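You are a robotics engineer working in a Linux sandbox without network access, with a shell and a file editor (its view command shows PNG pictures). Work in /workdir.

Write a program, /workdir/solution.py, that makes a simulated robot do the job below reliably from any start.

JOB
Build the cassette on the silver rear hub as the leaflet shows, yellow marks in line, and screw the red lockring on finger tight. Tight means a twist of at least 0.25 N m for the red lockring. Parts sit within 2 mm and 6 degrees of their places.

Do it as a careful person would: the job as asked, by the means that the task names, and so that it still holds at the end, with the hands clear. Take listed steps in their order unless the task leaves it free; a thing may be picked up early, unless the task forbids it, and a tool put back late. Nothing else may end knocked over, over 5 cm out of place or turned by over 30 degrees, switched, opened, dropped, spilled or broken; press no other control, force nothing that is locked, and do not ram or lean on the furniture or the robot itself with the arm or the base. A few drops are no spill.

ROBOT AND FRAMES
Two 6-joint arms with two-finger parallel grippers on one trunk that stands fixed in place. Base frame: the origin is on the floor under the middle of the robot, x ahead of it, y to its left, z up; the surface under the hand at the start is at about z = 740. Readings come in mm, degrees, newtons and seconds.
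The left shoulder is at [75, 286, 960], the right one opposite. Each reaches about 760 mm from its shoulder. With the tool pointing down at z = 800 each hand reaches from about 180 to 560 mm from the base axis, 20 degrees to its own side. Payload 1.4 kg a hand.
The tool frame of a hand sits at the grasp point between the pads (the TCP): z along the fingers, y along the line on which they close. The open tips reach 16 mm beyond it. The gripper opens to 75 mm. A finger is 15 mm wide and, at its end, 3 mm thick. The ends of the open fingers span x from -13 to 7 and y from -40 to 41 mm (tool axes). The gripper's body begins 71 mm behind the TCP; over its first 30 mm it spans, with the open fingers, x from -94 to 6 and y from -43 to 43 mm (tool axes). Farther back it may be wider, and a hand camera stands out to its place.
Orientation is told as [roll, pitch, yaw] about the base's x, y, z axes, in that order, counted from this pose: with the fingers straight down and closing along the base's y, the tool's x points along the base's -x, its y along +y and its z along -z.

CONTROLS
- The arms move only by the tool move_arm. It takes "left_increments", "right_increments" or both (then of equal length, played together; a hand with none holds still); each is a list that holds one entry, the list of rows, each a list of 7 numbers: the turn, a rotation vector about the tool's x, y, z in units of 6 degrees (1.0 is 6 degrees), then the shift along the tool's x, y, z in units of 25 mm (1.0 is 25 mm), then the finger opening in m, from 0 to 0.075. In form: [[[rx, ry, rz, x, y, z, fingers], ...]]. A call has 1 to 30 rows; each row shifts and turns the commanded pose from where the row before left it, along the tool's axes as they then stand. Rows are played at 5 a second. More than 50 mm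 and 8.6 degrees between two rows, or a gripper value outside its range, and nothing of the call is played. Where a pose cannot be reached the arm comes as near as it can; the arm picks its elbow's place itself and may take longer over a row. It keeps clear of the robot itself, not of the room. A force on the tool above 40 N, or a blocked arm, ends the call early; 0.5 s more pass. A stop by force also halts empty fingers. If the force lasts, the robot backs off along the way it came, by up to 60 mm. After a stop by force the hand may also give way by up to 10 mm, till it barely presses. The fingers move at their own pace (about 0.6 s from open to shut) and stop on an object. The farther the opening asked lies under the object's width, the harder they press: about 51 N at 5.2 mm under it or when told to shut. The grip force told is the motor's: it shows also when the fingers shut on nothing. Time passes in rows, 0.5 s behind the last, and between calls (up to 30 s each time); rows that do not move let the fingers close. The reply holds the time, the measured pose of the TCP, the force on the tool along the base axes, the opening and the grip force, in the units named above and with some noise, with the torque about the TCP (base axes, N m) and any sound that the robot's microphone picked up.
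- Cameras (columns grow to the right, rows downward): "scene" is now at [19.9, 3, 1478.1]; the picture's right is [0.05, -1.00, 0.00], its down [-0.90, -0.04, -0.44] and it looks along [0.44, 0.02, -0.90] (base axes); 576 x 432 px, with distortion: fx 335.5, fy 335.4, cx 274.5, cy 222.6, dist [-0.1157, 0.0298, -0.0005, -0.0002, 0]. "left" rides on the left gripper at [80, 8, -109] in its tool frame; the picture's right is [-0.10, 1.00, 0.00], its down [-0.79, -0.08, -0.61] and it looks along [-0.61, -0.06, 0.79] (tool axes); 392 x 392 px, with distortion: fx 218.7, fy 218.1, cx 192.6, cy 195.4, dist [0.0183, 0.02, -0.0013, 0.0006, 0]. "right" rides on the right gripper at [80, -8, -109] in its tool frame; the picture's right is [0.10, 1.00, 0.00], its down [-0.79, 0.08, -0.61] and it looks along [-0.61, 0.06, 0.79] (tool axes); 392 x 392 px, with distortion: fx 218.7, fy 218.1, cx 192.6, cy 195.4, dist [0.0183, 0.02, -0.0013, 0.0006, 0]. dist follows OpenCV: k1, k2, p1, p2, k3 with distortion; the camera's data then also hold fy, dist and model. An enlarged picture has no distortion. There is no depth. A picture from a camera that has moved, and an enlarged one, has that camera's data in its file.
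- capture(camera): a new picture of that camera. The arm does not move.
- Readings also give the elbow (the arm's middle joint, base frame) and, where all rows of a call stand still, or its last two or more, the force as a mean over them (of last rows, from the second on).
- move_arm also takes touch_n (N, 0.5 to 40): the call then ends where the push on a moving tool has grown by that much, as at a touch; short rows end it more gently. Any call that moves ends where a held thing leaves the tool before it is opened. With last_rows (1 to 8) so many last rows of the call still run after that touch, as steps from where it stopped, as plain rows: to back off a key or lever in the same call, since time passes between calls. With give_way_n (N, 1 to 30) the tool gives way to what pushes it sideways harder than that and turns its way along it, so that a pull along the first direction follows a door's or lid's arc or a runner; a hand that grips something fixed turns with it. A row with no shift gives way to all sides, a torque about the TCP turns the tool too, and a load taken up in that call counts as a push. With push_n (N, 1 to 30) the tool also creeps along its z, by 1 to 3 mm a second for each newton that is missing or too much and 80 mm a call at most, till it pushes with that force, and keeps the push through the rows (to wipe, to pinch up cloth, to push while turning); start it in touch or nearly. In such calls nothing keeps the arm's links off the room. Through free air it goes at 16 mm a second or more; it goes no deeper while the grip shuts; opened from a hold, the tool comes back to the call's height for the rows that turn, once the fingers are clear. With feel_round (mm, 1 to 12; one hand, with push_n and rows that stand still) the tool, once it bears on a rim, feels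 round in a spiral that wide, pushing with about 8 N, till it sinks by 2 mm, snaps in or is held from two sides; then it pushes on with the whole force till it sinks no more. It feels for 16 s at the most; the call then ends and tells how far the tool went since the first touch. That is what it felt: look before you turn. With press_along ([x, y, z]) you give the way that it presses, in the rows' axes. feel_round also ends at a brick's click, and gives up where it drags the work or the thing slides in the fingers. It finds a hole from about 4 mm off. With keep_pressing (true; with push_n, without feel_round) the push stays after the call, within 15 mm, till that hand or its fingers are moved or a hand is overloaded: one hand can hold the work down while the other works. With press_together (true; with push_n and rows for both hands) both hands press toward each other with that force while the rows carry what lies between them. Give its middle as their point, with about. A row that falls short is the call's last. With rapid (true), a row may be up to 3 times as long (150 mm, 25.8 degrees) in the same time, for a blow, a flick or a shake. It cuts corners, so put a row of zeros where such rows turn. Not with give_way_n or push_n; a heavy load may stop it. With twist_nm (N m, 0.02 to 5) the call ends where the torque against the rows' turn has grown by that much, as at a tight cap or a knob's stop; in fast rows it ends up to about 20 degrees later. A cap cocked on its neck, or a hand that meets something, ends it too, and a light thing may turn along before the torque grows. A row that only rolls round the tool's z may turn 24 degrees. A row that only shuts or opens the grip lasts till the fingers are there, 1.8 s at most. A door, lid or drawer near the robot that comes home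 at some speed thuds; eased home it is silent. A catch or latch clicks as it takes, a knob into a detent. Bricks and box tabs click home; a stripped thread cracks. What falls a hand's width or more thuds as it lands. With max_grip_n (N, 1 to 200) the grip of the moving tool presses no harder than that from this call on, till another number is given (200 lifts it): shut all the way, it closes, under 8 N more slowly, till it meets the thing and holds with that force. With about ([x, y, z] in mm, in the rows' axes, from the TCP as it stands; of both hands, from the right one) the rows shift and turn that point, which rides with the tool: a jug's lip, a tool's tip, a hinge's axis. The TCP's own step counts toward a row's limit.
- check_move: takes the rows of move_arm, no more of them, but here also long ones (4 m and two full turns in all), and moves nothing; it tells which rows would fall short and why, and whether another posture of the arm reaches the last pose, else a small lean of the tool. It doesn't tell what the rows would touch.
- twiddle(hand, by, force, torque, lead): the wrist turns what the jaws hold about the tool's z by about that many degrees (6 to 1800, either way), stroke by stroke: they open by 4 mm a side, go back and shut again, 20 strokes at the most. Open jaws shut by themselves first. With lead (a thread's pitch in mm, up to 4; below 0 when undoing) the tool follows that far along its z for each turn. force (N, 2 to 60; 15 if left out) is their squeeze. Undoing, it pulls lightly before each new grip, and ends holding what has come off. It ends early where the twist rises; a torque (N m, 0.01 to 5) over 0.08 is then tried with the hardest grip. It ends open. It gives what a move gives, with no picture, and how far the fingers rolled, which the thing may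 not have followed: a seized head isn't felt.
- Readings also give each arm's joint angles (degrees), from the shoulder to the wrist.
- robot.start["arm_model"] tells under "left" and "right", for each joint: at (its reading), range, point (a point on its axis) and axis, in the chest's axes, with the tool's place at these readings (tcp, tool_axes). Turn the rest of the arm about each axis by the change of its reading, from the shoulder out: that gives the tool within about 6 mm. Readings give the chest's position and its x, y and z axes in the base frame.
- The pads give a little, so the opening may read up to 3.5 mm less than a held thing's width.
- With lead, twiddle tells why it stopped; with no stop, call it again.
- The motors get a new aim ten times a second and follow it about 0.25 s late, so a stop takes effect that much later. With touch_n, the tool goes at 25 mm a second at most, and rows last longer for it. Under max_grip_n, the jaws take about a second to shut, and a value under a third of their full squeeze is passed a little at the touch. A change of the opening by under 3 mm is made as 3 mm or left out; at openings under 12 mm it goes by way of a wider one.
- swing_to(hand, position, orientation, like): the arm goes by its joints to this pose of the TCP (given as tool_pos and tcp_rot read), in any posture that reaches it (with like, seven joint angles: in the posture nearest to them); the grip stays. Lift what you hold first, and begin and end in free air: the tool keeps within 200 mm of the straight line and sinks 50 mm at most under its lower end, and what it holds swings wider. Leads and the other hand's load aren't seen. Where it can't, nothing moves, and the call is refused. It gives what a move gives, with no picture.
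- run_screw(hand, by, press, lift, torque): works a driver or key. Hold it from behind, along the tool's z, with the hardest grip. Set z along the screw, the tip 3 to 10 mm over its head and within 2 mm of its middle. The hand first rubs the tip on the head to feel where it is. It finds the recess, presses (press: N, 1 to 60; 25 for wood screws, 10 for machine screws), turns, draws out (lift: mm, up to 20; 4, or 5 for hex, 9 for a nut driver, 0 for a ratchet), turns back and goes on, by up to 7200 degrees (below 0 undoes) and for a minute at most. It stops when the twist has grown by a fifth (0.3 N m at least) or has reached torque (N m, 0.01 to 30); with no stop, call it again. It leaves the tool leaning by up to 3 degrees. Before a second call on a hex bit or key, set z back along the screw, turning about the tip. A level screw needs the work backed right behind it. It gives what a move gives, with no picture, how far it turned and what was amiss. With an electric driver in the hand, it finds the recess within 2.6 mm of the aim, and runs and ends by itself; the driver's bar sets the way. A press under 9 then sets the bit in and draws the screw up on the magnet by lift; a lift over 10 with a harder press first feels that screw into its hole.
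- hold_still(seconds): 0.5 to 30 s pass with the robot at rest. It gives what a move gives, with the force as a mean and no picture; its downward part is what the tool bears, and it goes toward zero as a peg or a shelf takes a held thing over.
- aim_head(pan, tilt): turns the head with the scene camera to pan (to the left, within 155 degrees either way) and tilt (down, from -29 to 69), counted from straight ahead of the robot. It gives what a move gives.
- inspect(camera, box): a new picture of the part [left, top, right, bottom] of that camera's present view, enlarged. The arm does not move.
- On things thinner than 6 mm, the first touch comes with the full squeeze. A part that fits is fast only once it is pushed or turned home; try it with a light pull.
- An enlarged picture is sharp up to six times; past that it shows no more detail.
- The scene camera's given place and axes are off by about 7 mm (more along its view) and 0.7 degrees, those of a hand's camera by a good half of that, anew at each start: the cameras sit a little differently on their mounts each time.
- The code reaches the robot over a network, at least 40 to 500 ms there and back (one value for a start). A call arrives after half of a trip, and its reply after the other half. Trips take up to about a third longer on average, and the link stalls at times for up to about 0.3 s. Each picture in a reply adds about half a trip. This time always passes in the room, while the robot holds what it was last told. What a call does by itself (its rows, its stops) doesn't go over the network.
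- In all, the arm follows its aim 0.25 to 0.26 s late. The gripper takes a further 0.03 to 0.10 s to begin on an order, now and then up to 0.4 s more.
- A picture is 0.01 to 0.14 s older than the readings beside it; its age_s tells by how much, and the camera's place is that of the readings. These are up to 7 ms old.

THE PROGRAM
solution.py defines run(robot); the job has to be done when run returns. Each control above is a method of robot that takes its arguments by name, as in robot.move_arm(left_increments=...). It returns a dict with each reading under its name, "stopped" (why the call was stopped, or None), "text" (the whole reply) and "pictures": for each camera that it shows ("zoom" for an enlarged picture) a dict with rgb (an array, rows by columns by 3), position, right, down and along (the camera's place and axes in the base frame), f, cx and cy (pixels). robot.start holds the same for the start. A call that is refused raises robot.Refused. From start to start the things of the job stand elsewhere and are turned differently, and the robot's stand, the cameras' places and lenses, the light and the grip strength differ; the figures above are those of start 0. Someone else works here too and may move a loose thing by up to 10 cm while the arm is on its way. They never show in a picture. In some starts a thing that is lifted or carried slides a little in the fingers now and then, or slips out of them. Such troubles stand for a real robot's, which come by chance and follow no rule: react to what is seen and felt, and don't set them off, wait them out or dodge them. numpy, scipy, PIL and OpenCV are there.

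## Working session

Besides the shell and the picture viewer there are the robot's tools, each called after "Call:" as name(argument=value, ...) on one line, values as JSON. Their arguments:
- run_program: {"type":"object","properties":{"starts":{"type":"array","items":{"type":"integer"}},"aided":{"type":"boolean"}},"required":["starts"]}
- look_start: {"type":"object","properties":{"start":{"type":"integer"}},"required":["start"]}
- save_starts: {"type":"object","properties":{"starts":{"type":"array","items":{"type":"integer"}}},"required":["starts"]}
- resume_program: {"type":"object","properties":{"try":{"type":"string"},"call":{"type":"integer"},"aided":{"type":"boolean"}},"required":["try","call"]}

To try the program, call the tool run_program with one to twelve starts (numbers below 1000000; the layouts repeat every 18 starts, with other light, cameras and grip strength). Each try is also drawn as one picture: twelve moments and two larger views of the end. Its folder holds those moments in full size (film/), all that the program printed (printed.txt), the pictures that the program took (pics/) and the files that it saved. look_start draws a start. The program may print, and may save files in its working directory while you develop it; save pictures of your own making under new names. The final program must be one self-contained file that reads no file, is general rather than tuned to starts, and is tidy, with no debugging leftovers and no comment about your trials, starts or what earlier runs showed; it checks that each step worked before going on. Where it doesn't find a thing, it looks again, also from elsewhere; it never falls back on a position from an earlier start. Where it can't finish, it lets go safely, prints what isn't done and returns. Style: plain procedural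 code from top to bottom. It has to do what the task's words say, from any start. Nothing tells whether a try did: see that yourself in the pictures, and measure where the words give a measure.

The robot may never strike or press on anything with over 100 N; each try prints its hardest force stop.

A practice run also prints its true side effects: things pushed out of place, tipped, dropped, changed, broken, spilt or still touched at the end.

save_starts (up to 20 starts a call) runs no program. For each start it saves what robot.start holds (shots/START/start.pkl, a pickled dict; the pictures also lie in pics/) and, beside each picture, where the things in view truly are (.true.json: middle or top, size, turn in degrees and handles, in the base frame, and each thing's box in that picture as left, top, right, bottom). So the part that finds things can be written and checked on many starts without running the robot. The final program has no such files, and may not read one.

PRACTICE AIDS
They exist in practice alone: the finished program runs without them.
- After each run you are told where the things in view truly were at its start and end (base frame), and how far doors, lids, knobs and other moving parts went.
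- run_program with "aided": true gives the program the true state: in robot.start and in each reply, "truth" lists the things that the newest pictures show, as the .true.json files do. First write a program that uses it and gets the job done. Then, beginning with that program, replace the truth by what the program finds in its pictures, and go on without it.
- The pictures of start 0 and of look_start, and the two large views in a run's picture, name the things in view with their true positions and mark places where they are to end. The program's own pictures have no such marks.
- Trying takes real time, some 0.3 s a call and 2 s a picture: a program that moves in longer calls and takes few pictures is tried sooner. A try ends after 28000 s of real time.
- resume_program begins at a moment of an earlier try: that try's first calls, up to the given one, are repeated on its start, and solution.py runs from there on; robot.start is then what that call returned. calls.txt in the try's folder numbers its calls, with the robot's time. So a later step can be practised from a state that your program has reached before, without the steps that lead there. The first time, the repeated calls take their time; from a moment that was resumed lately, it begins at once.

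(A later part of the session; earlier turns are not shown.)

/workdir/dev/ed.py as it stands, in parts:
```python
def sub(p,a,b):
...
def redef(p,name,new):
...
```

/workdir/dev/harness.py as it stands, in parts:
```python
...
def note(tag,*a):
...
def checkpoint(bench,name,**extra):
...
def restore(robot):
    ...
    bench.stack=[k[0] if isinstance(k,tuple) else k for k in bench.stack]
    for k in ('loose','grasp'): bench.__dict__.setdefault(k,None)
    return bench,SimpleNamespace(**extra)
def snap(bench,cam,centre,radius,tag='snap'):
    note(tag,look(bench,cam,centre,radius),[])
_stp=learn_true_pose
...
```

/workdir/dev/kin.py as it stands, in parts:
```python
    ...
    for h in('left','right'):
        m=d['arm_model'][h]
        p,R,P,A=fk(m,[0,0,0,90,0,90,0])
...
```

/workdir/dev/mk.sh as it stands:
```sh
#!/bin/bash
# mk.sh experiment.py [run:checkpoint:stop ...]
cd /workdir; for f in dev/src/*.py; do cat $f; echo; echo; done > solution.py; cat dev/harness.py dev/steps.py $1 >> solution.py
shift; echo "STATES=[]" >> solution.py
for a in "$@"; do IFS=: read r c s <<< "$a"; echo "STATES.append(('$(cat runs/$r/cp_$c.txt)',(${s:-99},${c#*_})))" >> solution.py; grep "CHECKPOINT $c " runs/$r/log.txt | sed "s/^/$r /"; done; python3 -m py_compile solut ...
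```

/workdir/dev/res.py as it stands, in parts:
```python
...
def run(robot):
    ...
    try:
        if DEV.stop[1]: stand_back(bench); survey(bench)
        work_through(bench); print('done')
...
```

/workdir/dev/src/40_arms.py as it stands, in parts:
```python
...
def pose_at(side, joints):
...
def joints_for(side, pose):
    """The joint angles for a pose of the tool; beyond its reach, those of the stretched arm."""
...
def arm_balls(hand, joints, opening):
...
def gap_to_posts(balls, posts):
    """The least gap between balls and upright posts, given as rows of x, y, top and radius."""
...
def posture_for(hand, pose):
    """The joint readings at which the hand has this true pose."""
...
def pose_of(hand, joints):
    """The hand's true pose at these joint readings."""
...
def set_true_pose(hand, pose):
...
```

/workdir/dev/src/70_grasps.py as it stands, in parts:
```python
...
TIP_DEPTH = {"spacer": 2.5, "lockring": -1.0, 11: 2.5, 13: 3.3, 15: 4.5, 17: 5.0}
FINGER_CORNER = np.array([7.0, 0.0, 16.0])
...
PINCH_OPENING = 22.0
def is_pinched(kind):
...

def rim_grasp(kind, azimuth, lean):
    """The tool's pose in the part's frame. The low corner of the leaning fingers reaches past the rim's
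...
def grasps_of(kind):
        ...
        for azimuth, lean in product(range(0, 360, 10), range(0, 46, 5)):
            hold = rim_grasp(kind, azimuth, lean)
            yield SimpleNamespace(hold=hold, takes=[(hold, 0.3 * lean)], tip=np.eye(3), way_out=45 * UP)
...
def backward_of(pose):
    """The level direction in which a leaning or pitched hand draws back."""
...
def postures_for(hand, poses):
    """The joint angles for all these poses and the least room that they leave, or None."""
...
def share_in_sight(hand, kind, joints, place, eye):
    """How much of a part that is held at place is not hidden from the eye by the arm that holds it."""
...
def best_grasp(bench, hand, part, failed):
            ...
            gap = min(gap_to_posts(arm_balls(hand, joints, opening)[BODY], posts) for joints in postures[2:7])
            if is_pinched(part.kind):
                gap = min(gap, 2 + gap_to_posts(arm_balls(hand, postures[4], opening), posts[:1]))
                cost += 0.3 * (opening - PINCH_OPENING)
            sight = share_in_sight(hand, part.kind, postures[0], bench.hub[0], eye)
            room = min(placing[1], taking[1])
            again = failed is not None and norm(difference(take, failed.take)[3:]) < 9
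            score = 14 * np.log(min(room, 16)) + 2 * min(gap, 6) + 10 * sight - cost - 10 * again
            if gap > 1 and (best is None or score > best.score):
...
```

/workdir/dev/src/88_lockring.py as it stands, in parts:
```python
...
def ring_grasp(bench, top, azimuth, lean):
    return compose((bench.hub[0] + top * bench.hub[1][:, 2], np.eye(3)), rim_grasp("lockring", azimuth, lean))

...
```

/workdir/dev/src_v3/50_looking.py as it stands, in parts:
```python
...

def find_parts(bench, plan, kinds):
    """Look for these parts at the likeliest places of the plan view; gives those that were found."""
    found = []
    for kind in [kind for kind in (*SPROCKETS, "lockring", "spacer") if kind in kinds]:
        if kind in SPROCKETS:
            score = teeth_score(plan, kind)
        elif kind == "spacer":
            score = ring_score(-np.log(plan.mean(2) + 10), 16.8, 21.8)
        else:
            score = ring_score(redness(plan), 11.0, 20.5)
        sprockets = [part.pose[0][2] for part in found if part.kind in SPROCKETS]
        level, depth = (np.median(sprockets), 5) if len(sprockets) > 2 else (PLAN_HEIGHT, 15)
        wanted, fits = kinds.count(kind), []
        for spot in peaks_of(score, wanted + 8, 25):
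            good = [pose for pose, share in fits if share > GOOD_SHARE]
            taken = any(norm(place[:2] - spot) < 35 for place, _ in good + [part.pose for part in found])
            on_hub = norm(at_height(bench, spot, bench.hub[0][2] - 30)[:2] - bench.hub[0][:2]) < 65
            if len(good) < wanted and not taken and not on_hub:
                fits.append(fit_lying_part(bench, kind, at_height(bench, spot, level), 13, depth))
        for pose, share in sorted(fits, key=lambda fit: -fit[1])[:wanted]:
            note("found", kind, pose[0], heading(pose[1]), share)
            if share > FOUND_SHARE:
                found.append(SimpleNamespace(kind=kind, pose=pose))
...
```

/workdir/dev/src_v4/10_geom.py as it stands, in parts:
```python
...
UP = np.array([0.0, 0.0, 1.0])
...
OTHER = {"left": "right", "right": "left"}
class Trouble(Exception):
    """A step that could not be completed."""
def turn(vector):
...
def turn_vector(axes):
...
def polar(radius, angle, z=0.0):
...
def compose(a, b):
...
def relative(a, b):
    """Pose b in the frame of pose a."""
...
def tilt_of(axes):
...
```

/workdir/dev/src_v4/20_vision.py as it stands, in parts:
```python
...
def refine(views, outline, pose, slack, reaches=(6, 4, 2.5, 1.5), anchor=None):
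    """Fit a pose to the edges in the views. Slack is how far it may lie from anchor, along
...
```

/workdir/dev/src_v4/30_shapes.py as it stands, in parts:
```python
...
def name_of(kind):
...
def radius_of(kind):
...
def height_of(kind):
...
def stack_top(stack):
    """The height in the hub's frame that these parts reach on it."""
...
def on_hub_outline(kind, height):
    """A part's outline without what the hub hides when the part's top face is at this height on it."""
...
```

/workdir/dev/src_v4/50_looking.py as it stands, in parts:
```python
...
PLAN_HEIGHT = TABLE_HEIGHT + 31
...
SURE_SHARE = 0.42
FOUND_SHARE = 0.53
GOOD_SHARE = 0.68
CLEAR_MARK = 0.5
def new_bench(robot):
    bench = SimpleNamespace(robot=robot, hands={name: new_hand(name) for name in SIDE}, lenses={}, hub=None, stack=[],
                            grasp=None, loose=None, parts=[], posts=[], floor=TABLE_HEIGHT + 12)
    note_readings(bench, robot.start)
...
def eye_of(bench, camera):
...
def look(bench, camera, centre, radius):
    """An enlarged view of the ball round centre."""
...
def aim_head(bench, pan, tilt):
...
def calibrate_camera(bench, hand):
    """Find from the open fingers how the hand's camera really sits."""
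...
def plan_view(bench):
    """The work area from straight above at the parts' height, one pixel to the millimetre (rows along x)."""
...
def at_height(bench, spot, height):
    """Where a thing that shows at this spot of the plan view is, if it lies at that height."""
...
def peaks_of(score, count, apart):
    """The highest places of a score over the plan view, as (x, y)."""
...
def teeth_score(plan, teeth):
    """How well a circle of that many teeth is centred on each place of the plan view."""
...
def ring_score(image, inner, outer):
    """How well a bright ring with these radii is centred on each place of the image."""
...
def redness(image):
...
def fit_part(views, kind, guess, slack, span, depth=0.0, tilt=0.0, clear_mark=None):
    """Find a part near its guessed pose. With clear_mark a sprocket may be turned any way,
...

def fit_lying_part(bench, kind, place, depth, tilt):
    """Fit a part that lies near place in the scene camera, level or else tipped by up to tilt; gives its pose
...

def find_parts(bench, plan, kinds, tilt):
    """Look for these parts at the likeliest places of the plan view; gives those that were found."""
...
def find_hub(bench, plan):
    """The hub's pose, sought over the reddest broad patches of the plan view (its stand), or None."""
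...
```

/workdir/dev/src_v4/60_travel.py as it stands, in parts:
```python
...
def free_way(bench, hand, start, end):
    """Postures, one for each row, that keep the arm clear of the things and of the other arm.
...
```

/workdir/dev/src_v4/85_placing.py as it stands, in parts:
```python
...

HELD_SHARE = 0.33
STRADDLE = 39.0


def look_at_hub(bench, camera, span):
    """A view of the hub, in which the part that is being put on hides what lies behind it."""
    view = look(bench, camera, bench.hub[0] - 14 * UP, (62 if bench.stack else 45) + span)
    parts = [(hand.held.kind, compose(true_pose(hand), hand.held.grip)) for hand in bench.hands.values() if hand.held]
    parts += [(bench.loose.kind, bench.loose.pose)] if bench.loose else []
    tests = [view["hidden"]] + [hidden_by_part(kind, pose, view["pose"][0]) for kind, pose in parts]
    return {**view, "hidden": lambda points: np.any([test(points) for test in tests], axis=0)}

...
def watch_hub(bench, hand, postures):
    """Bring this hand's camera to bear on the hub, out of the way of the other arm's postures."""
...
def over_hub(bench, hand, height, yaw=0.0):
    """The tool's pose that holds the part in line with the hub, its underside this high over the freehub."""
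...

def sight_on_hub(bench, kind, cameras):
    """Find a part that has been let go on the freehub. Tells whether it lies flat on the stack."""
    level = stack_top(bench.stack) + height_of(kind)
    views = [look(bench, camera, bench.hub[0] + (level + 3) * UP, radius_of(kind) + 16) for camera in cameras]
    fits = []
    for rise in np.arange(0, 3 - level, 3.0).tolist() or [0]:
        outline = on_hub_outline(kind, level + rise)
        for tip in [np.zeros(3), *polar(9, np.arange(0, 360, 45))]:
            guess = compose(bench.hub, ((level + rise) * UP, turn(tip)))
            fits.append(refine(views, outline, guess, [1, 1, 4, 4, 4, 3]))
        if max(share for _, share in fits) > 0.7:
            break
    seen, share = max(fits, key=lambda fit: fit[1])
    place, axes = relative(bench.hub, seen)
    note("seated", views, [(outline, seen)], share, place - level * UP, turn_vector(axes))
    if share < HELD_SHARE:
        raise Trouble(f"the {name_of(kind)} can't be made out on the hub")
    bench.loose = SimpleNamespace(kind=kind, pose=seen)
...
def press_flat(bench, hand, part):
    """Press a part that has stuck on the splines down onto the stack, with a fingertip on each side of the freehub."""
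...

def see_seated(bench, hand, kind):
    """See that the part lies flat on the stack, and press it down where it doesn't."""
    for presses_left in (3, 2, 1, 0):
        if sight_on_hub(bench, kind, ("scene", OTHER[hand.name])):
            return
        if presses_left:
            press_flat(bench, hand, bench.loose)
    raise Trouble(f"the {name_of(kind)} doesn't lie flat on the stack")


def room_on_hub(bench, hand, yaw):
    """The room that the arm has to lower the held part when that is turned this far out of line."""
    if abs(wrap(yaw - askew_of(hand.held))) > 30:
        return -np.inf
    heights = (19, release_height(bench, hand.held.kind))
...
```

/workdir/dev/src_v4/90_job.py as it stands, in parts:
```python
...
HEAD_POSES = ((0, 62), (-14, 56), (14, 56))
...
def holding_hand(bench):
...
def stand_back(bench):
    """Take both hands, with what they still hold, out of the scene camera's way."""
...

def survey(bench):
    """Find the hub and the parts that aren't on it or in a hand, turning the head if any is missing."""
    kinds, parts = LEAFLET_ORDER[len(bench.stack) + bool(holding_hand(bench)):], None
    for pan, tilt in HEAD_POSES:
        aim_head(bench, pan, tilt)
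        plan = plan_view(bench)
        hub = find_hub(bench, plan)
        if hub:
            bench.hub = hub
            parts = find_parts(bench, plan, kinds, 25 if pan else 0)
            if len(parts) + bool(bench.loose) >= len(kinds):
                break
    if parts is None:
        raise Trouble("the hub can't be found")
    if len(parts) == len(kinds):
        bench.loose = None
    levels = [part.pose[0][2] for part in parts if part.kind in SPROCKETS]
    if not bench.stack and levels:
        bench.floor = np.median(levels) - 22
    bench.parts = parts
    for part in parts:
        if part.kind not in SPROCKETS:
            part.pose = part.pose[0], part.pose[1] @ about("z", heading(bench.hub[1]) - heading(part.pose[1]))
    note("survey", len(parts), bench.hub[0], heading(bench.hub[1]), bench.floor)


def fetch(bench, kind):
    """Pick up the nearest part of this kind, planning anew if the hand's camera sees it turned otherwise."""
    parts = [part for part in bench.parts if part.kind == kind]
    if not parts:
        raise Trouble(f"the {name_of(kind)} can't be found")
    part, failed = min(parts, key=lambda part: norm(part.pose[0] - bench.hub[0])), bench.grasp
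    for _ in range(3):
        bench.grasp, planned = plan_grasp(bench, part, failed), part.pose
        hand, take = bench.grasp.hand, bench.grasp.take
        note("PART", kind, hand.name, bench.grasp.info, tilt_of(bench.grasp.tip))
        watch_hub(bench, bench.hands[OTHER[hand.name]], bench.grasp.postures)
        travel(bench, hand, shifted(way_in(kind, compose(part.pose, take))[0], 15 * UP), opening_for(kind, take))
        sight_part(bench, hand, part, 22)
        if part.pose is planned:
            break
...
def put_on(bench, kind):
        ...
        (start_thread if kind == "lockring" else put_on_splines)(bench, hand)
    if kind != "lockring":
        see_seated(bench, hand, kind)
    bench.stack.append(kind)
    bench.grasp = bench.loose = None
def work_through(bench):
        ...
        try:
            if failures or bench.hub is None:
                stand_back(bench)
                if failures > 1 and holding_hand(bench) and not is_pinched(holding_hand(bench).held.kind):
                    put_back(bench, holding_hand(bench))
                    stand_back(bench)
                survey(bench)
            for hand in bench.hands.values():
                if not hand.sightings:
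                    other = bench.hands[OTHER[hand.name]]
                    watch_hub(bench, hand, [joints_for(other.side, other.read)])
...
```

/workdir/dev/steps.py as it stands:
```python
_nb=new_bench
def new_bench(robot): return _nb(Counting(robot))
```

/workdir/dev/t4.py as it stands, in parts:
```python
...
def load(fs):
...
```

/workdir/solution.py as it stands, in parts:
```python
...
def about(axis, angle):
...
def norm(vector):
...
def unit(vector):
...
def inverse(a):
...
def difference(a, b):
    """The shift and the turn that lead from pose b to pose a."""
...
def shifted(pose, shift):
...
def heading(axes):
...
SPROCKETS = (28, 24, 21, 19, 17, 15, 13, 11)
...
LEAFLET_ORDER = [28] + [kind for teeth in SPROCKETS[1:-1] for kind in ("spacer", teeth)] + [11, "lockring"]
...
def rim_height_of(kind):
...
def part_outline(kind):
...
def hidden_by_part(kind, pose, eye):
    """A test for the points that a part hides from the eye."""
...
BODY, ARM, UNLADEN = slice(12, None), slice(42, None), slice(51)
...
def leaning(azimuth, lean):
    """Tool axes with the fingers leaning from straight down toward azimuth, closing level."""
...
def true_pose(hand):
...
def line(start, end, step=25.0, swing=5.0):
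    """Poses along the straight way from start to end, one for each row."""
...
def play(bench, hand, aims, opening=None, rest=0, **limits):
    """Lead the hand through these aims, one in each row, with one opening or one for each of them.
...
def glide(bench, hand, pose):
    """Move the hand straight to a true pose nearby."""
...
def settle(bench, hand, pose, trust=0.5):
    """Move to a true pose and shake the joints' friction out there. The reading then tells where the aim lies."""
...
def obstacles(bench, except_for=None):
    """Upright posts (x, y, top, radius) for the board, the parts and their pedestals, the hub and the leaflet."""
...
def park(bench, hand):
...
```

```bash
cd /workdir/dev; python3 - <<'E'
from ed import *
sub('src/70_grasps.py','''            if is_pinched(part.kind):
                gap = min(gap, 2 + gap_to_posts(arm_balls(hand, postures[4], opening), posts[:1]))
                cost += 0.3 * (opening - PINCH_OPENING)
''','''            cost += 0.1 * opening
''')
import pickle,glob
s=pickle.load(open(sorted(glob.glob('/workdir/shots/*/start.pkl'))[0],'rb'))
print([j['range'] for j in s['arm_model']['left']['joints']] if 'joints' in s['arm_model']['left'] else s['arm_model']['left'])
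E
python3 t19.py | cut -c1-200
```

```text
{'at': [42.39, 13.85, 0.0, 87.34, 78.81, 89.7, 42.49], 'range': [[-148.0, 173.0], [-88.0, 118.0], [0.0, 0.0], [2.0, 175.0], [-88.0, 88.0], [2.0, 178.0], [-118.0, 118.0]], 'point': [[60.0, 300.0, -40.9], [74.8, 286.5, 0.0], [74.8, 286.5, 0.0], [121.4, 243.9, 256.3], [307.5, 74.0, 267.6], [336.7, 47.4, 193.6], [307.4, 73.9, 158.3]], 'axis': [[0.0, 0.0, -1.0], [0.6742, 0.7385, 0.0], [0.0, 0.0, 0.0], [0.6742, 0.7385, 0.0], [0.6742, 0.7385, 0.0], [0.7385, -0.6742, -0.0001], [0.0036, 0.0039, 1.0]], 'slides': [False, False, False, False, False, False, False], 'tcp': [263.0, 73.3, 27.5], 'tool_axes': [[-1.0, -0.0017, 0.0036], [-0.0017, 1.0, -0.0039], [-0.0036, -0.0039, -1.0]]}
035_start48 | 24 p34 s25 y-1 up 6.8 lo 4.0 tip -15 o26 r16 g3 | 21 p22 s0 y-1 up 7.9 lo 5.1 tip -12 o22 r13 g8 | 19 p22 s0 y-1 up 8.6 lo 5.9 tip -12 o22 r20 g5
035_start49 | 24 p40 s0 y-1 up 4.9 lo 5.4 tip -14 o25 r12 g11 | 21 p46 s-45 y-1 up 6.1 lo 4.2 tip -17 o33 r4 g7 | 19 p40 s-25 y-1 up 5.2 lo 3.5 tip -12 o23 r14 g10
035_start50 | 24 p40 s0 y1 up 4.9 lo 5.4 tip -14 o25 r18 g11 | 21 p22 s0 y-1 up 7.9 lo 5.1 tip -12 o22 r19 g7 | 19 p22 s-25 y-1 up 8.6 lo 4.8 tip -12 o22 r14 g8
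035_start51 | 24 p34 s25 y-1 up 6.8 lo 4.0 tip -15 o26 r15 g4 | 21 p22 s-25 y-1 up 7.9 lo 3.9 tip -12 o22 r6 g6 | 19 p22 s-25 y-1 up 8.6 lo 4.8 tip -12 o22 r17 g8
035_start52 | 24 p40 s0 y-1 up 4.9 lo 5.4 tip -14 o25 r12 g6 | 21 p22 s-25 y-1 up 7.9 lo 3.9 tip -12 o22 r14 g8 | 19 p22 s-25 y-1 up 8.6 lo 4.8 tip -12 o22 r18 g9
035_start53 | 24 p40 s0 y1 up 4.9 lo 5.4 tip -14 o25 r19 g10 | 21 p34 s0 y1 up 5.2 lo 4.0 tip -13 o22 r11 g22 | 19 p22 s-45 y-1 up 9.0 lo 3.8 tip -12 o23 r15 g7
035_start54 | 24 p34 s25 y-1 up 6.8 lo 4.0 tip -15 o26 r15 g3 | 21 p22 s-45 y-1 up 9.3 lo 4.2 tip -14 o25 r5 g5 | 19 p22 s-45 y-1 up 9.0 lo 3.8 tip -12 o23 r15 g7
035_start56 | 24 p40 s45 y-1 up 9.9 lo 3.9 tip -19 o38 r14 g4
035_start57 | 24 p40 s0 y-1 up 4.9 lo 5.4 tip -14 o25 r13 g12 | 21 p22 s-45 y-1 up 9.3 lo 4.2 tip -14 o25 r8 g8 | 19 p40 s0 y-1 up 4.8 lo 5.1 tip -12 o22 r13 g10
035_start58 | 24 p40 s25 y-1 up 5.7 lo 3.6 tip -15 o27 r11 g5
035_start59 | 24 p40 s0 y-1 up 4.9 lo 5.4 tip -14 o25 r8 g8 | 21 p46 s-45 y-1 up 6.1 lo 4.2 tip -17 o33 r8 g12 | 19 p22 s-45 y-1 up 9.0 lo 3.8 tip -12 o23 r14 g7
035_start67 | 24 p40 s0 y-1 up 4.9 lo 5.4 tip -14 o25 r13 g10 | 21 p34 s-45 y-1 up 8.1 lo 3.5 tip -16 o29 r4 g15
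042_start60 | 24 p40 s0 y1 up 4.9 lo 5.4 tip -14 o25 r18 g9 | 21 p22 s0 y-1 up 7.9 lo 5.1 tip -12 o22 r20 g7 | 19 p22 s-25 y-1 up 8.6 lo 4.8 tip -12 o22 r16 g9
042_start61 | 24 p40 s0 y-1 up 4.9 lo 5.4 tip -14 o25 r18 g11 | 21 p22 s-25 y-1 up 7.9 lo 3.9 tip -12 o22 r16 g8 | 19 p22 s-25 y-1 up 8.6 lo 4.8 tip -12 o22 r16 g8
042_start62 | 24 p40 s0 y1 up 4.9 lo 5.4 tip -14 o25 r17 g11 | 21 p22 s0 y-1 up 7.9 lo 5.1 tip -12 o22 r14 g8 | 19 p40 s0 y-1 up 4.8 lo 5.1 tip -12 o22 r15 g9
042_start63 | 24 p40 s0 y1 up 4.9 lo 5.4 tip -14 o25 r15 g10 | 21 p22 s0 y-1 up 7.9 lo 5.1 tip -12 o22 r15 g7 | 19 p22 s-45 y-1 up 9.0 lo 3.8 tip -12 o23 r15 g7
042_start66
042_start69 | 24 p40 s0 y-1 up 4.9 lo 5.4 tip -14 o25 r8 g7 | 21 p22 s0 y-1 up 7.9 lo 5.1 tip -12 o22 r5 g5 | 19 p22 s0 y-1 up 8.6 lo 5.9 tip -12 o22 r16 g5
042_start72 | 24 p40 s25 y-1 up 5.7 lo 3.6 tip -15 o27 r16 g5 | 21 p22 s-45 y-1 up 9.3 lo 4.2 tip -14 o25 r5 g5 | 19 p22 s-45 y-1 up 9.0 lo 3.8 tip -12 o23 r13 g7
042_start73 | 24 p34 s45 y1 up 8.1 lo 3.5 tip -16 o29 r14 g6 | 21 p22 s-45 y-1 up 9.3 lo 4.2 tip -14 o25 r16 g6 | 19 p22 s-45 y-1 up 9.0 lo 3.8 tip -12 o23 r16 g7
042_start74 | 24 p40 s25 y-1 up 5.7 lo 3.6 tip -15 o27 r12 g6 | 21 p52 s-45 y-1 up 5.1 lo 5.0 tip -17 o36 r10 g6 | 19 p22 s-25 y-1 up 8.6 lo 4.8 tip -12 o22 r15 g7
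042_start75 | 24 p40 s25 y1 up 5.3 lo 3.8 tip -15 o26 r16 g11 | 21 p22 s-45 y-1 up 9.3 lo 4.2 tip -14 o25 r8 g8 | 19 p40 s0 y-1 up 4.8 lo 5.1 tip -12 o22 r14 g10
042_start76 | 24 p40 s45 y-1 up 9.9 lo 3.9 tip -19 o38 r11 g12 | 21 p52 s-45 y-1 up 5.1 lo 5.0 tip -17 o36 r4 g16 | 19 p22 s-45 y-1 up 9.0 lo 3.8 tip -12 o23 r11 g6
042_start85 | 24 p40 s0 y-1 up 4.9 lo 5.4 tip -14 o25 r13 g12 | 21 p34 s-45 y-1 up 8.1 lo 3.5 tip -16 o29 r4 g11 | 19 p40 s-25 y-1 up 5.2 lo 3.5 tip -12 o23 r14 g10
```

```bash
cd /workdir/dev; python3 - <<'E'
from ed import *
sub('src/70_grasps.py','''            cost += 0.1 * opening
''','''            depth = opening / 2 * abs(take[1][2, 1]) - (take[0] + take[1] @ FINGER_CORNER)[2]
''')
sub('src/70_grasps.py','''10 * sight - cost - 10 * again''','''10 * sight - cost - 2 * max(depth - 18, 0) - 10 * again''')

# on-hub check first
redef('src/85_placing.py','sight_on_hub','''
def sight_on_hub(bench, kind, cameras):
    """The pose of a part that has been let go on the freehub, or None if it isn't seen there."""
    level = stack_top(bench.stack) + height_of(kind)
    views = [look(bench, camera, bench.hub[0] + (level + 3) * UP, radius_of(kind) + 16) for camera in cameras]
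    fits = []
    for rise in np.arange(0, 3 - level, 3.0).tolist() or [0]:
        outline = on_hub_outline(kind, level + rise)
        for tip in [np.zeros(3), *polar(9, np.arange(0, 360, 45))]:
            guess = compose(bench.hub, ((level + rise) * UP, turn(tip)))
            fits.append(refine(views, outline, guess, [1, 1, 4, 4, 4, 3]))
        if max(share for _, share in fits) > 0.7:
            break
    seen, share = max(fits, key=lambda fit: fit[1])
    note("seated", views, [(outline, seen)], share, relative(bench.hub, seen)[0] - level * UP, turn_vector(relative(bench.hub, seen)[1]))
    return seen if share > ON_HUB_SHARE else None
''')
redef('src/85_placing.py','see_seated','''
def see_seated(bench, hand, kind):
    """See that the part lies flat on the stack, and press it down where it doesn't."""
    for presses_left in (3, 2, 1, 0):
        seen = sight_on_hub(bench, kind, ("scene", OTHER[hand.name]))
        if seen is None:
            raise Trouble(f"the {name_of(kind)} can't be made out on the hub")
        bench.loose, (place, axes) = SimpleNamespace(kind=kind, pose=seen), relative(bench.hub, seen)
        if kind == "lockring" or abs(place[2] - stack_top(bench.stack + [kind])) < 1.8 and tilt_of(axes) < 3:
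            return
        if presses_left:
            press_flat(bench, hand, bench.loose)
    raise Trouble(f"the {name_of(kind)} doesn't lie flat on the stack")
''')
sub('src/85_placing.py','HELD_SHARE = 0.33\n','HELD_SHARE = 0.33\nON_HUB_SHARE = 0.5\n')
E
cat src/90_job.py | sed -n 25,50p >/dev/null; python3 t19.py | cut -c1-200 | grep "start56\|start76\|start74\|start67\|start85\|start49"
```

```text
035_start49 | 24 p40 s0 y-1 up 4.9 lo 5.4 tip -14 o25 r12 g11 | 21 p46 s-45 y-1 up 6.1 lo 4.2 tip -17 o33 r4 g7 | 19 p40 s-25 y-1 up 5.2 lo 3.5 tip -12 o23 r14 g10
035_start56 | 24 p34 s25 y-1 up 6.8 lo 4.0 tip -15 o26 r11 g2
035_start67 | 24 p40 s0 y-1 up 4.9 lo 5.4 tip -14 o25 r13 g10 | 21 p34 s-45 y-1 up 8.1 lo 3.5 tip -16 o29 r4 g15
042_start74 | 24 p40 s25 y-1 up 5.7 lo 3.6 tip -15 o27 r12 g6 | 21 p52 s-45 y-1 up 5.1 lo 5.0 tip -17 o36 r10 g6 | 19 p22 s-25 y-1 up 8.6 lo 4.8 tip -12 o22 r15 g7
042_start76 | 24 p40 s25 y-1 up 5.7 lo 3.6 tip -15 o27 r11 g3 | 21 p52 s-45 y-1 up 5.1 lo 5.0 tip -17 o36 r4 g16 | 19 p22 s-45 y-1 up 9.0 lo 3.8 tip -12 o23 r11 g6
042_start85 | 24 p40 s0 y-1 up 4.9 lo 5.4 tip -14 o25 r13 g12 | 21 p34 s-45 y-1 up 8.1 lo 3.5 tip -16 o29 r4 g11 | 19 p40 s-25 y-1 up 5.2 lo 3.5 tip -12 o23 r14 g10
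```

```bash
cd /workdir; grep -h TROUBLE runs/03[3-5]*/log.txt runs/042*/log.txt | sed 's/^\[[^]]*\] //; s/[0-9]*-tooth/N/; s/row [0-9]*/row/' | cut -c1-110 | sort | uniq -c | sort -rn; grep -c TROUBLE runs/042*/log.txt | tr '\n' ' '
```

```text
     11 TROUBLE the left arm was short of its aim
     10 TROUBLE the N sprocket can't be found
      6 TROUBLE there is no free way for the left arm
      6 TROUBLE the N sprocket is not where it was
      5 TROUBLE the N sprocket can't be made out on the hub
      3 TROUBLE the lockring is not where it was
      3 TROUBLE the lockring doesn't draw down tight
      3 TROUBLE the left arm was stopped in row (left hand): the held thing left the tool; the commanded pose is now t
      3 TROUBLE neither hand can bring the spacer to the hub
      2 TROUBLE the spacer can't be found
      2 TROUBLE the right arm was stopped in row (right hand): the held thing left the tool; the commanded pose is now
      2 TROUBLE the hub can't be found
      2 TROUBLE the N sprocket doesn't go onto the splines
      1 TROUBLE the right hand's camera can't make out the hub
      1 TROUBLE the right arm was short of its aim
      1 TROUBLE the lockring can't be made out on the hub
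      1 TROUBLE the left hand's camera can't make out the hub
      1 TROUBLE the fingers missed the N sprocket
      1 TROUBLE the N sprocket sits too far askew in the fingers
runs/042_start60/log.txt:0 runs/042_start61/log.txt:0 runs/042_start62/log.txt:0 runs/042_start63/log.txt:0 runs/042_start66/log.txt:4 runs/042_start69/log.txt:1 runs/042_start72/log.txt:4 runs/042_start73/log.txt:0 runs/042_start74/log.txt:1 runs/042_start75/log.txt:0 runs/042_start76/log.txt:0 runs/042_start85/log.txt:1 
```

```bash
cd /workdir/dev; python3 - <<'E'
from ed import *
# ---- looking
redef('src/50_looking.py','fit_lying_part','''
def hiding(view, parts):
    """The same view, in which these parts (kind and pose) also hide what lies behind them."""
    tests = [view["hidden"]] + [hidden_by_part(kind, pose, view["pose"][0]) for kind, pose in parts]
    return {**view, "hidden": lambda points: np.any([test(points) for test in tests], axis=0)}


def fit_lying_part(bench, kind, place, depth, tilt, others):
    """Fit a part that lies near place in the scene camera, level or else tipped by up to tilt; gives its pose
    and the share matched. A sprocket seen before keeps its turn unless its mark clearly shows another."""
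    view = hiding(look(bench, "scene", place, radius_of(kind) + 21), [
        (part.kind, part.pose) for part in others if norm(part.pose[0] - place) < radius_of(kind) + radius_of(part.kind)])
    turns = [heading(part.pose[1]) for part in bench.parts if part.kind == kind]
    guess, clear_mark = (place, about("z", turns[0] if turns else 0)), CLEAR_MARK if turns else -np.inf
    pose, share = fit_part([view], kind, guess, [20, 20, depth, 1, 1, 30], 13, depth, 0, clear_mark)
    if tilt and share < GOOD_SHARE:
        tipped = fit_part([view], kind, guess, [20, 20, depth, tilt, tilt, 30], 13, depth, tilt, clear_mark)
        note("tipped", view, [(part_outline(kind), tipped[0])], share, tipped[1], tipped[0][0], tilt_of(tipped[0][1]))
        if tipped[1] > share + 0.12:
            return tipped
    return (pose[0], about("z", heading(pose[1]))), share


def likeness(plan, kind):
    """How much each place of the plan view looks like the middle of such a part."""
    if kind in SPROCKETS:
        return teeth_score(plan, kind)
    if kind == "spacer":
        return ring_score(-np.log(plan.mean(2) + 10), 16.8, 21.8)
    return ring_score(redness(plan), 11.0, 20.5)
''')
redef('src/50_looking.py','find_parts','''
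def find_parts(bench, plan, kinds):
    """Look for these parts at the likeliest places of the plan view: first lying level on a pedestal,
    then, those still missing, also tipped or fallen. Gives those that were found."""
    found = []
    for tilt, kind in product((0, 30), (*SPROCKETS, "lockring", "spacer")):
        wanted, fits = kinds.count(kind) - sum(part.kind == kind for part in found), []
        sprockets = [part.pose[0][2] for part in found if part.kind in SPROCKETS]
        level, depth = (np.median(sprockets), 5) if len(sprockets) > 2 else (PLAN_HEIGHT, 15)
        level, depth = (level - 8, 15) if tilt else (level, depth)
        for spot in peaks_of(likeness(plan, kind), kinds.count(kind) + 8, 25) if wanted else []:
            good = [pose for pose, share in fits if share > GOOD_SHARE]
            taken = any(norm(place[:2] - spot) < 25 for place, _ in good + [part.pose for part in found])
            on_hub = norm(at_height(bench, spot, bench.hub[0][2] - 30)[:2] - bench.hub[0][:2]) < 65
            if len(good) < wanted and not taken and not on_hub:
                fits.append(fit_lying_part(bench, kind, at_height(bench, spot, level), depth, tilt, found))
        for pose, share in sorted(fits, key=lambda fit: -fit[1])[:wanted]:
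            note("found", kind, pose[0], heading(pose[1]), tilt_of(pose[1]), share)
            if share > (FOUND_SHARE if tilt else GOOD_SHARE) and all(norm(part.pose[0] - pose[0]) > 10 for part in found):
                found.append(SimpleNamespace(kind=kind, pose=pose))
    return found
''')
sub('src/50_looking.py','grasp=None, loose=None, parts=[], posts=[],','grasp=None, loose=None, parts=[], homes=[], posts=[],')
redef('src/85_placing.py','look_at_hub','''
def look_at_hub(bench, camera, span):
    """A view of the hub, in which the part that is being put on hides what lies behind it."""
    parts = [(hand.held.kind, compose(true_pose(hand), hand.held.grip)) for hand in bench.hands.values() if hand.held]
    parts += [(bench.loose.kind, bench.loose.pose)] if bench.loose else []
    return hiding(look(bench, camera, bench.hub[0] - 14 * UP, (62 if bench.stack else 45) + span), parts)
''')
# ---- rim grasp with a depth
redef('src/70_grasps.py','rim_grasp','''
def rim_grasp(kind, azimuth, lean, depth):
    """The tool's pose in the part's frame. The low corner of the leaning fingers reaches past the rim's
    lower edge by depth, and the rim meets them in the middle of their breadth."""
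    height, slope = max(depth + rim_height_of(kind) / 2, 3.0), np.tan(np.radians(max(lean, 1)))
    corner = polar(height * slope - min(height * (slope + 1 / slope) / 2, 5.5), azimuth, -rim_height_of(kind) - depth)
    axes = leaning(azimuth, lean)
    return corner - axes @ FINGER_CORNER, axes
''')
sub('src/70_grasps.py','hold = rim_grasp(kind, azimuth, lean)','hold = rim_grasp(kind, azimuth, lean, TIP_DEPTH[kind])')
sub('src/88_lockring.py','rim_grasp("lockring", azimuth, lean))','rim_grasp("lockring", azimuth, lean, TIP_DEPTH["lockring"]))')
open('src/82_fallen.py','w').write('''# ---------------------------------------------------------------- getting a fallen part back
# Nothing gets under a part that lies on the board. It is taken from above by its wall, one finger
# in the bore and one outside the rim, and set on its pedestal again.

STUB_HEIGHT = 2.0


def empty_home(bench, part):
    """The pedestal that a fallen part belongs on, as the pose it had there; None for a part that is on one."""
    def lies_on(part, home):
        return norm((part.pose[0] - home.pose[0])[:2]) < 12 and tilt_of(part.pose[1]) < 16

    if part.kind == "lockring" or any(lies_on(part, home) for home in bench.homes):
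        return None
    empty = [home.pose for home in bench.homes if home.kind == part.kind and not any(lies_on(p, home) for p in bench.parts)]
    return min(empty, key=lambda pose: norm(pose[0] - part.pose[0]), default=None)


def wall_of(kind):
    """The radii at which a finger meets the bore and the rim."""
    return 16.5 if kind == "spacer" else 15.5, radius_of(kind)


def plan_wall_grasp(bench, part, home):
    """The hand and the tool's pose in the part's frame that leave the most room where it lies and over its pedestal."""
    posts, eye, plans = obstacles(bench, part)[1:], eye_of(bench, "scene")[0], []
    middle, opening = np.mean(wall_of(part.kind)), np.ptp(wall_of(part.kind)) + 12
    for hand, azimuth, lean, side in product(bench.hands.values(), range(0, 360, 10), range(0, 31, 6), (90, -90)):
        take = shifted(rim_grasp(part.kind, azimuth, lean, 2.5), polar(middle, azimuth + side))
        found = postures_for(hand, [shifted(compose(pose, take), lift * UP) for pose in (part.pose, home) for lift in (0, 60)])
        if found:
            balls = [arm_balls(hand, joints, opening) for joints in found[0]]
            gap = min(gap_to_posts(balls[0], posts), gap_to_posts(balls[2][BODY], posts))
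            sight = share_in_sight(hand, part.kind, found[0][2], home[0], eye)
            height = compose(part.pose, take)[0][2] - part.pose[0][2]
            plans.append((0.5 * min(found[1], 16) + 2 * min(gap, 6) + 5 * sight - 0.5 * lean + 0.3 * height, gap, hand, take))
    plans = [plan for plan in plans if plan[1] > -3]
    if not plans:
        raise Trouble(f"neither hand can get at the fallen {name_of(part.kind)}")
    return max(plans, key=lambda plan: plan[0])[2:]


def way_from_under(bench, part):
    """The shift in its own plane that draws a fallen part out from under the others."""
    shift = np.zeros(3)
    for other in bench.parts:
        away = (part.pose[0] - other.pose[0]) @ part.pose[1] * [1, 1, 0]
        overlap = radius_of(part.kind) + radius_of(other.kind) + 5 - norm(away)
        if other is not part and overlap > 0:
            away = part.pose[1] @ unit(away)
            shift += overlap * away * (part.pose[0][2] - radius_of(part.kind) * away[2] < other.pose[0][2] - 4)
    return shift


def take_by_wall(bench, part, home):
    """Take hold of a fallen part. The scene camera shows its tilt poorly, so the hand's camera has the last word."""
    width = np.ptp(wall_of(part.kind))
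    for span in (16, 8, 8):
        hand, take = plan_wall_grasp(bench, part, home)
        waiting = shifted(compose(part.pose, take), 40 * UP)
        if norm(difference(waiting, true_pose(hand))) < 15:
            break
        park(bench, bench.hands[OTHER[hand.name]])
        travel(bench, hand, waiting, width + 12)
        view = look(bench, hand.name, part.pose[0], radius_of(part.kind) + span + 4)
        seen, share = fit_part([view], part.kind, part.pose, [span] * 3 + [8] * 3, span, span / 2, 8, CLEAR_MARK)
        note("fallen", view, [(part_outline(part.kind), seen)], share, difference(seen, part.pose))
        if share < SURE_SHARE:
            raise Trouble(f"the fallen {name_of(part.kind)} can't be made out")
        part.pose = seen
    target = compose(part.pose, take)
    try:
        close_in(bench, hand, part, shifted(target, 9 * part.pose[1][:, 2]), 2.0)
        for sinking in (0, 2):
            settle(bench, hand, shifted(target, -sinking * part.pose[1][:, 2]))
            sight_part(bench, hand, part, 4)
            note("wall", difference(target, true_pose(hand)))
            if (true_pose(hand)[0] - target[0]) @ part.pose[1][:, 2] < 1.5:
                break
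        place, axes = relative(true_pose(hand), part.pose)
        play(bench, hand, [], 0.0, rest=5, max_grip_n=200)
        note("wall grip", hand.width, width)
        if abs(hand.width + 1.5 - width) > 3:
            raise Trouble(f"the fingers missed the fallen {name_of(part.kind)}")
    except Trouble:
        play(bench, hand, [], width + 12, rest=3)
        glide(bench, hand, shifted(target, 40 * UP))
        raise
    hand.held = SimpleNamespace(kind=part.kind, grip=(np.array([place[0], inverse(take)[0][1], place[2]]), axes))
    return hand


def retrieve(bench, part, home):
    """Set a fallen part on its pedestal. It is let go with the inner finger resting on the pedestal's stub."""
    hand, out = take_by_wall(bench, part, home), way_from_under(bench, part)
    bench.parts = [other for other in bench.parts if other is not part]

    def over_home(lift):
        place, axes = compose(home, inverse(hand.held.grip))
        return place + (home[0][2] + STUB_HEIGHT + lift - (place + axes @ FINGER_CORNER)[2]) * UP, axes

    try:
        drawn = shifted(hand.aim, out + 2 * UP)
        play(bench, hand, line(hand.aim, drawn, 3) + line(drawn, shifted(drawn, 55 * UP), 6), rest=1)
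        travel(bench, hand, over_home(30))
        for span in (8, 3, 3, 3, 3):
            settle(bench, hand, over_home(4))
            guess = compose(true_pose(hand), hand.held.grip)
            views = [look(bench, "scene", guess[0], radius_of(part.kind) + span + 8)]
            seen, share = fit_part(views, part.kind, guess, [span, span, 1, 2, 2, 3], span)
            note("over home", views, [(part_outline(part.kind), seen)], share, difference(seen, guess), difference(seen, home))
            hand.held.grip = relative(true_pose(hand), seen if share > SURE_SHARE else guess)
            if norm((over_home(4)[0] - true_pose(hand)[0])[:2]) < 1.0:
                break
    finally:
        glide(bench, hand, shifted(true_pose(hand), min(over_home(0)[0][2] - true_pose(hand)[0][2], 0) * UP))
        hand.held = None
        play(bench, hand, [], np.ptp(wall_of(part.kind)) + 12, rest=3)
        glide(bench, hand, shifted(true_pose(hand), 40 * UP))
''')
redef('src/90_job.py','survey','''
def survey(bench):
    """Find the hub and the parts that aren't on it or in a hand, turning the head if any is missing."""
    parts = None
    for pan, tilt in HEAD_POSES:
        aim_head(bench, pan, tilt)
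        plan = plan_view(bench)
        hub = find_hub(bench, plan)
        if hub:
            bench.hub = hub
            under_way = holding_hand(bench) or bench.loose and sight_on_hub(bench, bench.loose.kind, ["scene"])
            kinds = LEAFLET_ORDER[len(bench.stack) + bool(under_way):]
            parts = find_parts(bench, plan, kinds)
            if len(parts) == len(kinds):
                bench.loose = bench.loose if under_way else None
                break
    if parts is None:
        raise Trouble("the hub can't be found")
    for part in parts:
        if part.kind not in SPROCKETS:
            part.pose = part.pose[0], part.pose[1] @ about("z", heading(bench.hub[1]) - heading(part.pose[1]))
    levels = [part.pose[0][2] for part in parts if part.kind in SPROCKETS]
    if not bench.homes and levels:
        bench.floor = np.median(levels) - 22
        bench.homes = [SimpleNamespace(kind=part.kind, pose=part.pose) for part in parts]
    bench.parts = parts
    note("survey", len(parts), bench.hub[0], heading(bench.hub[1]), bench.floor)


def take_stock(bench):
    """Stand back and see how things lie. Parts that have fallen go back on their pedestals."""
    for _ in range(4):
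        stand_back(bench)
        survey(bench)
        fallen = [part for part in bench.parts if empty_home(bench, part)]
        if not fallen or holding_hand(bench):
            return
        part = max(fallen, key=lambda part: part.pose[0][2])
        retrieve(bench, part, empty_home(bench, part))
    raise Trouble(f"the {name_of(part.kind)} doesn't stay on its pedestal")
''')
sub('src/90_job.py','''            if failures or bench.hub is None:
                stand_back(bench)
                if failures > 1 and holding_hand(bench) and not is_pinched(holding_hand(bench).held.kind):
                    put_back(bench, holding_hand(bench))
                    stand_back(bench)
                survey(bench)
''','''            if failures > 1 and holding_hand(bench) and not is_pinched(holding_hand(bench).held.kind):
                stand_back(bench)
                if holding_hand(bench):
                    put_back(bench, holding_hand(bench))
            if failures or bench.hub is None:
                take_stock(bench)
''')
sub('src/90_job.py','''    if kind != "lockring":
        see_seated(bench, hand, kind)
''','''    see_seated(bench, hand, kind)
''')
sub('res.py','stand_back(bench); survey(bench)','take_stock(bench)')
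sub('harness.py',"    for k in ('loose','grasp'): bench.__dict__.setdefault(k,None)\n","""    for k in ('loose','grasp'): bench.__dict__.setdefault(k,None)
    if not hasattr(bench,'homes'):
        bench.homes=[SimpleNamespace(kind=p.kind,pose=p.pose) for p in bench.parts]+[SimpleNamespace(kind=h.held.kind,pose=h.held.home) for h in bench.hands.values() if h.held]
""")
E
cd ..; dev/mk.sh dev/res.py 042_start66:0_1:1; python3 dev/lint.py solution.py | head
```

```text
042_start66 [61 120s] CHECKPOINT 0_1 61
unused local finger_outline {'eye'}
unused local pick {None}
unused local take_by_wall {None}
unused local note {'w'}
unused local run {None, 'x'}
unused ['run', 'snap', 'time', 'turned']
```

Call:
resume_program(try="042_start66", call=61, aided=true)

```text
start 66: the program ran to its end; ended at 371 s after 127 calls; force stops 0; side effects: none; picture: runs/043_start66/film.png
truly, at the start (base frame, mm): twenty-eight-tooth sprocket middle [500.0, 220.0, 770.0], turned -78.0 degrees; black spacer ring middle [325.0, -230.0, 772.0], turned -90.0 degrees; twenty-four-tooth sprocket middle [505.0, 65.0, 770.0], turned -105.0 degrees; black spacer ring middle [325.0, -305.0, 772.0], turned -90.0 degrees; twenty-one-tooth sprocket middle [340.0, 230.0, 770.0], turned -70.0 degrees; black spacer ring middle [325.0, -380.0, 772.0], turned -90.0 degrees; nineteen-tooth sprocket middle [355.0, 105.0, 770.0], turned -98.0 degrees; black spacer ring middle [410.0, -230.0, 772.0], turned -90.0 degrees; seventeen-tooth sprocket middle [515.0, -245.0, 770.0], turned -76.0 degrees; black spacer ring middle [410.0, -305.0, 772.0], turned -90.0 degrees; fifteen-tooth sprocket middle [340.0, -5.0, 770.0], turned -108.0 degrees; black spacer ring middle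 [410.0, -380.0, 772.0], turned -90.0 degrees; thirteen-tooth sprocket middle [520.0, -440.0, 770.0], turned -81.0 degrees; eleven-tooth sprocket middle [520.0, -348.0, 771.0], turned -102.0 degrees; red lockring middle [375.0, -455.0, 766.0], turned -90.0 degrees; cassette job board middle [425.0, -105.0, 756.0], turned -90.0 degrees
truly, at the end (base frame, mm): twenty-eight-tooth sprocket middle [485.0, -105.0, 848.0], turned -90.0 degrees; black spacer ring middle [325.0, -230.0, 772.0], turned -90.0 degrees; twenty-four-tooth sprocket middle [505.0, 64.0, 770.0], turned -105.0 degrees; black spacer ring middle [325.0, -305.0, 772.0], turned -90.0 degrees; twenty-one-tooth sprocket middle [340.0, 230.0, 770.0], turned -70.0 degrees; black spacer ring middle [325.0, -380.0, 772.0], turned -90.0 degrees; nineteen-tooth sprocket middle [355.0, 105.0, 770.0], turned -98.0 degrees; black spacer ring middle [410.0, -230.0, 772.0], turned -90.0 degrees; seventeen-tooth sprocket middle [515.0, -245.0, 770.0], turned -76.0 degrees; black spacer ring middle [410.0, -305.0, 772.0], turned -90.0 degrees; fifteen-tooth sprocket middle [340.0, -5.0, 770.0], turned -108.0 degrees; black spacer ring middle [410.0, -380.0, 772.0], turned -90.0 degrees; thirteen-tooth sprocket middle [520.0, -440.0, 770.0], turned -81.0 degrees; eleven-tooth sprocket middle [520.0, -348.0, 771.0], turned -102.0 degrees; red lockring middle [375.0, -455.0, 766.0], turned -90.0 degrees
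enough
```

```bash
cd /workdir; grep -v "TRUTH\|mark\|found spacer" runs/043_start66/log.txt | cut -c1-150 | grep -v "found [12][0-79] " | head -70
```

```text
[64 133s] settled [-1.4  0.   1.2  0.1 -0.3 -0.4]
[68 148s] settled [-0.9 -0.2 -1.1 -0.3  0.   0.1]
[80 149s] seated #1 0.16 [-0.   0.2 34. ] [-9.9  0.2  0.4]
[89 149s] found 28 [495.3 159.7 776.9] 92.38 0.00 0.23
[97 149s] found lockring [ 380.8 -451.4  778.7] -178.74 0.00 0.99
[104 149s] tipped #2 0.27 0.87 [496.1 154.6 774.1] 12.04
[104 149s] found 28 [496.1 154.6 774.1] -170.56 12.04 0.87
[104 149s] survey 15 [ 483.5 -100.2  892.9] -178.79 759.41
[106 197s] fallen #3 0.77 [-1.7 -4.8  1.  -0.2  0.2 -0.2]
[107 203s] settled [0.4 1.1 0.3 0.3 0.  0.1]
[108 203s] sight #4 0.74 [-0.1 -0.3 -0.  -0.1 -0.  -0. ]
[108 203s] close_in [-0.7 -1.2  0.  -0.4 -0.1  0. ]
[109 208s] settled [ 0.2 -0.2  1.3  0.1 -0.1 -0.2]
[110 208s] sight #5 0.74 [ 0.1  0.7  0.3  0.  -0.   0.1]
[110 208s] wall [-0.3  1.  -0.6 -0.1 -0.   0.3]
[111 211s] wall grip 41.00 43.21
[114 224s] settled [-1.8  3.  -3.   0.6  0.3  0.1]
[115 224s] over home #6 0.71 [ 0.9  2.4  0.2  0.1 -0.1  0.2] [-0.9  5.5  6.3  0.6  0.3  0.2]
[116 228s] settled [ 0.1  0.5 -1.6  0.1 -0.   0.1]
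[117 228s] over home #7 0.72 [-0.5  0.7 -0.1  0.   0.  -0. ] [-0.3  1.2  8.   0.1  0.   0.1]
[118 233s] settled [-1.2 -0.  -1.6  0.1  0.3 -0.1]
[119 233s] over home #8 0.73 [-0.1 -0.3 -0.  -0.1  0.   0. ] [-1.4 -0.4  7.9 -0.   0.3 -0.1]
[120 237s] settled [-0.4  0.1 -1.7  0.1  0.1  0.1]
[121 237s] over home #9 0.73 [-0.   0.4 -0.1  0.1  0.1  0.1] [-0.4  0.6  7.7  0.2  0.2  0.2]
[126 252s] settled [ 1.2  0.3 -1.3 -0.4 -0.6 -0.4]
[138 254s] found 28 [497.2 224.2 783.7] -166.42 0.00 0.87
[146 254s] found lockring [ 380.7 -451.2  778.8] -178.73 0.00 0.98
[152 254s] survey 15 [ 483.5 -100.2  892.9] -178.78 759.41
[152 254s] CHECKPOINT 0_0 152
[152 254s] PART 28 left [18.  10.2  0.9] 0.00
[154 281s] hub scene #10 0.83 [ 0.1 -0.1  0.1  0.  -0.  -0.1]
[155 281s] hub hand #11 0.84 [-2.9 -2.4 -0.2  0.2 -0.  -0.8]
[156 281s] hub hand #12 0.84 [ 0.   0.1 -0.2 -0.1 -0.   0. ]
[158 288s] sight #13 0.91 [-0.1 -1.  -2.   0.4 -0.1 -0.4]
[159 294s] settled [-1.   0.2  0.3  0.1  0.1  0.1]
[160 294s] sight #14 0.90 [-0.1  0.9  0.2 -0.  -0.   0.1]
[161 299s] settled [ 1.3 -0.3  0.3  0.  -0.1 -0.1]
[162 299s] sight #15 0.84 [ 0.6 -0.5  0.2 -0.1 -0.1  0.2]
[162 299s] close_in [-0.7 -1.  -0.2 -0.1  0.1  0.1]
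[163 305s] settled [0.2 0.7 1.9 0.1 0.1 0. ]
[164 305s] sight #16 0.85 [ 0.8 -0.1  1.2 -0.2 -0.2  0.3]
[164 305s] close_in [ 0.1 -1.2 -1.3 -0.2 -0.2  0.4]
[165 308s] gripped 1.40
[166 311s] picked 1.40 [ 0.4 -0.2 -2.4]
[169 316s] held #18 0.84 [-0.5  3.9 -4.9  1.5 -0.1 -0. ]
[169 316s] on hub [ 1.  -5.6 27. ] [-2.3 -0.8  0.3]
[170 323s] settled [-0.5  0.9 -7.3  0.6  0.8  0.1]
[172 323s] held #20 0.84 [-0.3 -0.9 -0.8  0.2 -0.1 -0.3]
[172 323s] on hub [ 0.9 -0.1 10.7] [-0.9 -0.7 -0.3]
[173 329s] settled [ 0.1 -0.8  0.7  0.   0.  -0.1]
[175 329s] held #22 0.86 [-0.4  0.1 -0.3  0.   0.  -0.1]
[175 329s] on hub [0.4 0.7 3.3] [-0.1 -0.  -0.2]
[176 335s] lower -8 [-0.1 -0.1 -5.7] [ 0.3  0.5 -0.1] [-0.3  0.8  0.3]
[177 340s] lower -26.85 [ -0.1   0.3 -24.7] [ 0.1  0.2 -0.2] [-1.7  0.9 -0.3]
[179 340s] held #24 0.83 [ 0.4  0.3  0.   0.1 -0.  -0.1]
[179 340s] on hub [ -0.4  -0.  -24.7] [ 0.   0.3 -0.3]
[183 346s] seated #26 0.83 [-0.3 -0.3 -0.1] [-0.3  0.2 -0.1]
[183 346s] CHECKPOINT 1_0 183
[186 362s] settled [ 0.5  0.5 -5.3 -1.1 -0.6 -0. ]
[188 371s] settled [ 0.5  0.1  0.6 -0.   0.   0. ]
```

```bash
cd /workdir
cat > dev/e_drop.py <<'E'
def brief(bench,kind,tag):
    r=bench.robot.capture(camera='scene')
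    for t in r.get('truth',[]):
        if t['tilt']>2 or t['centre'][2]<765: note('TRUTH',tag,t['name'],t['centre'],t['yaw'],t['tilt'])
def run(robot):
    bench=new_bench(robot); seed=int(abs(robot.start['left_tool_pos'][0]*10)); rnd=np.random.default_rng(seed)
    stand_back(bench)
    for hand in bench.hands.values(): calibrate_camera(bench,hand)
    take_stock(bench)
    for hand in bench.hands.values():
        other=bench.hands[OTHER[hand.name]]; watch_hub(bench,hand,[joints_for(other.side,other.read)])
    kinds=[28,24,21,19,17,15,13,11,'spacer','spacer']
    for i in rnd.permutation(len(kinds))[:4]:
        kind=kinds[i]; bench.grasp=None
        fetch(bench,kind); hand=bench.grasp.hand
        way=[pose_at(hand.side,j) for j in free_way(bench,hand,joints_for(hand.side,hand.aim),posture_for(hand,over_hub(bench,hand,36)))]
        n=int(rnd.integers(3,8)); play(bench,hand,way[:n],[0]*(n-1)+[75.]); play(bench,hand,[],rest=3)
        set_true_pose(hand,pose_of(hand,joints_for(hand.side,hand.read)))
        if is_pinched(kind): play(bench,hand,line(hand.aim,shifted(hand.aim,30*backward_of(hand.aim)+15*UP)),rest=2)
        hand.held=None; note('DROP',kind,n); brief(bench,kind,'dropped'); checkpoint(bench,f'drop{kind}_1')
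        for tries in range(3):
            try:
                take_stock(bench)
                if len(bench.parts)==15: note('RESULT ok',kind,tries); break
                note('RESULT missing',kind); tries=2; return
            except Trouble as t: note('TROUBLE',t); brief(bench,kind,'trouble')
        else: note('RESULT failed',kind); return
        brief(bench,kind,'after')
E
sed -i 's/^        n=int(rnd.integers(3,8)); play(bench,hand,way\[:n\],\[0\]\*(n-1)+\[75.\]); play(bench,hand,\[\],rest=3)/        n=int(rnd.integers(3,8))\n        with suppress(Trouble): play(bench,hand,way[:n],[0]*(n-1)+[75.]); play(bench,hand,[],rest=3)/' dev/e_drop.py; dev/mk.sh dev/e_drop.py
```

```text
(no output)
```

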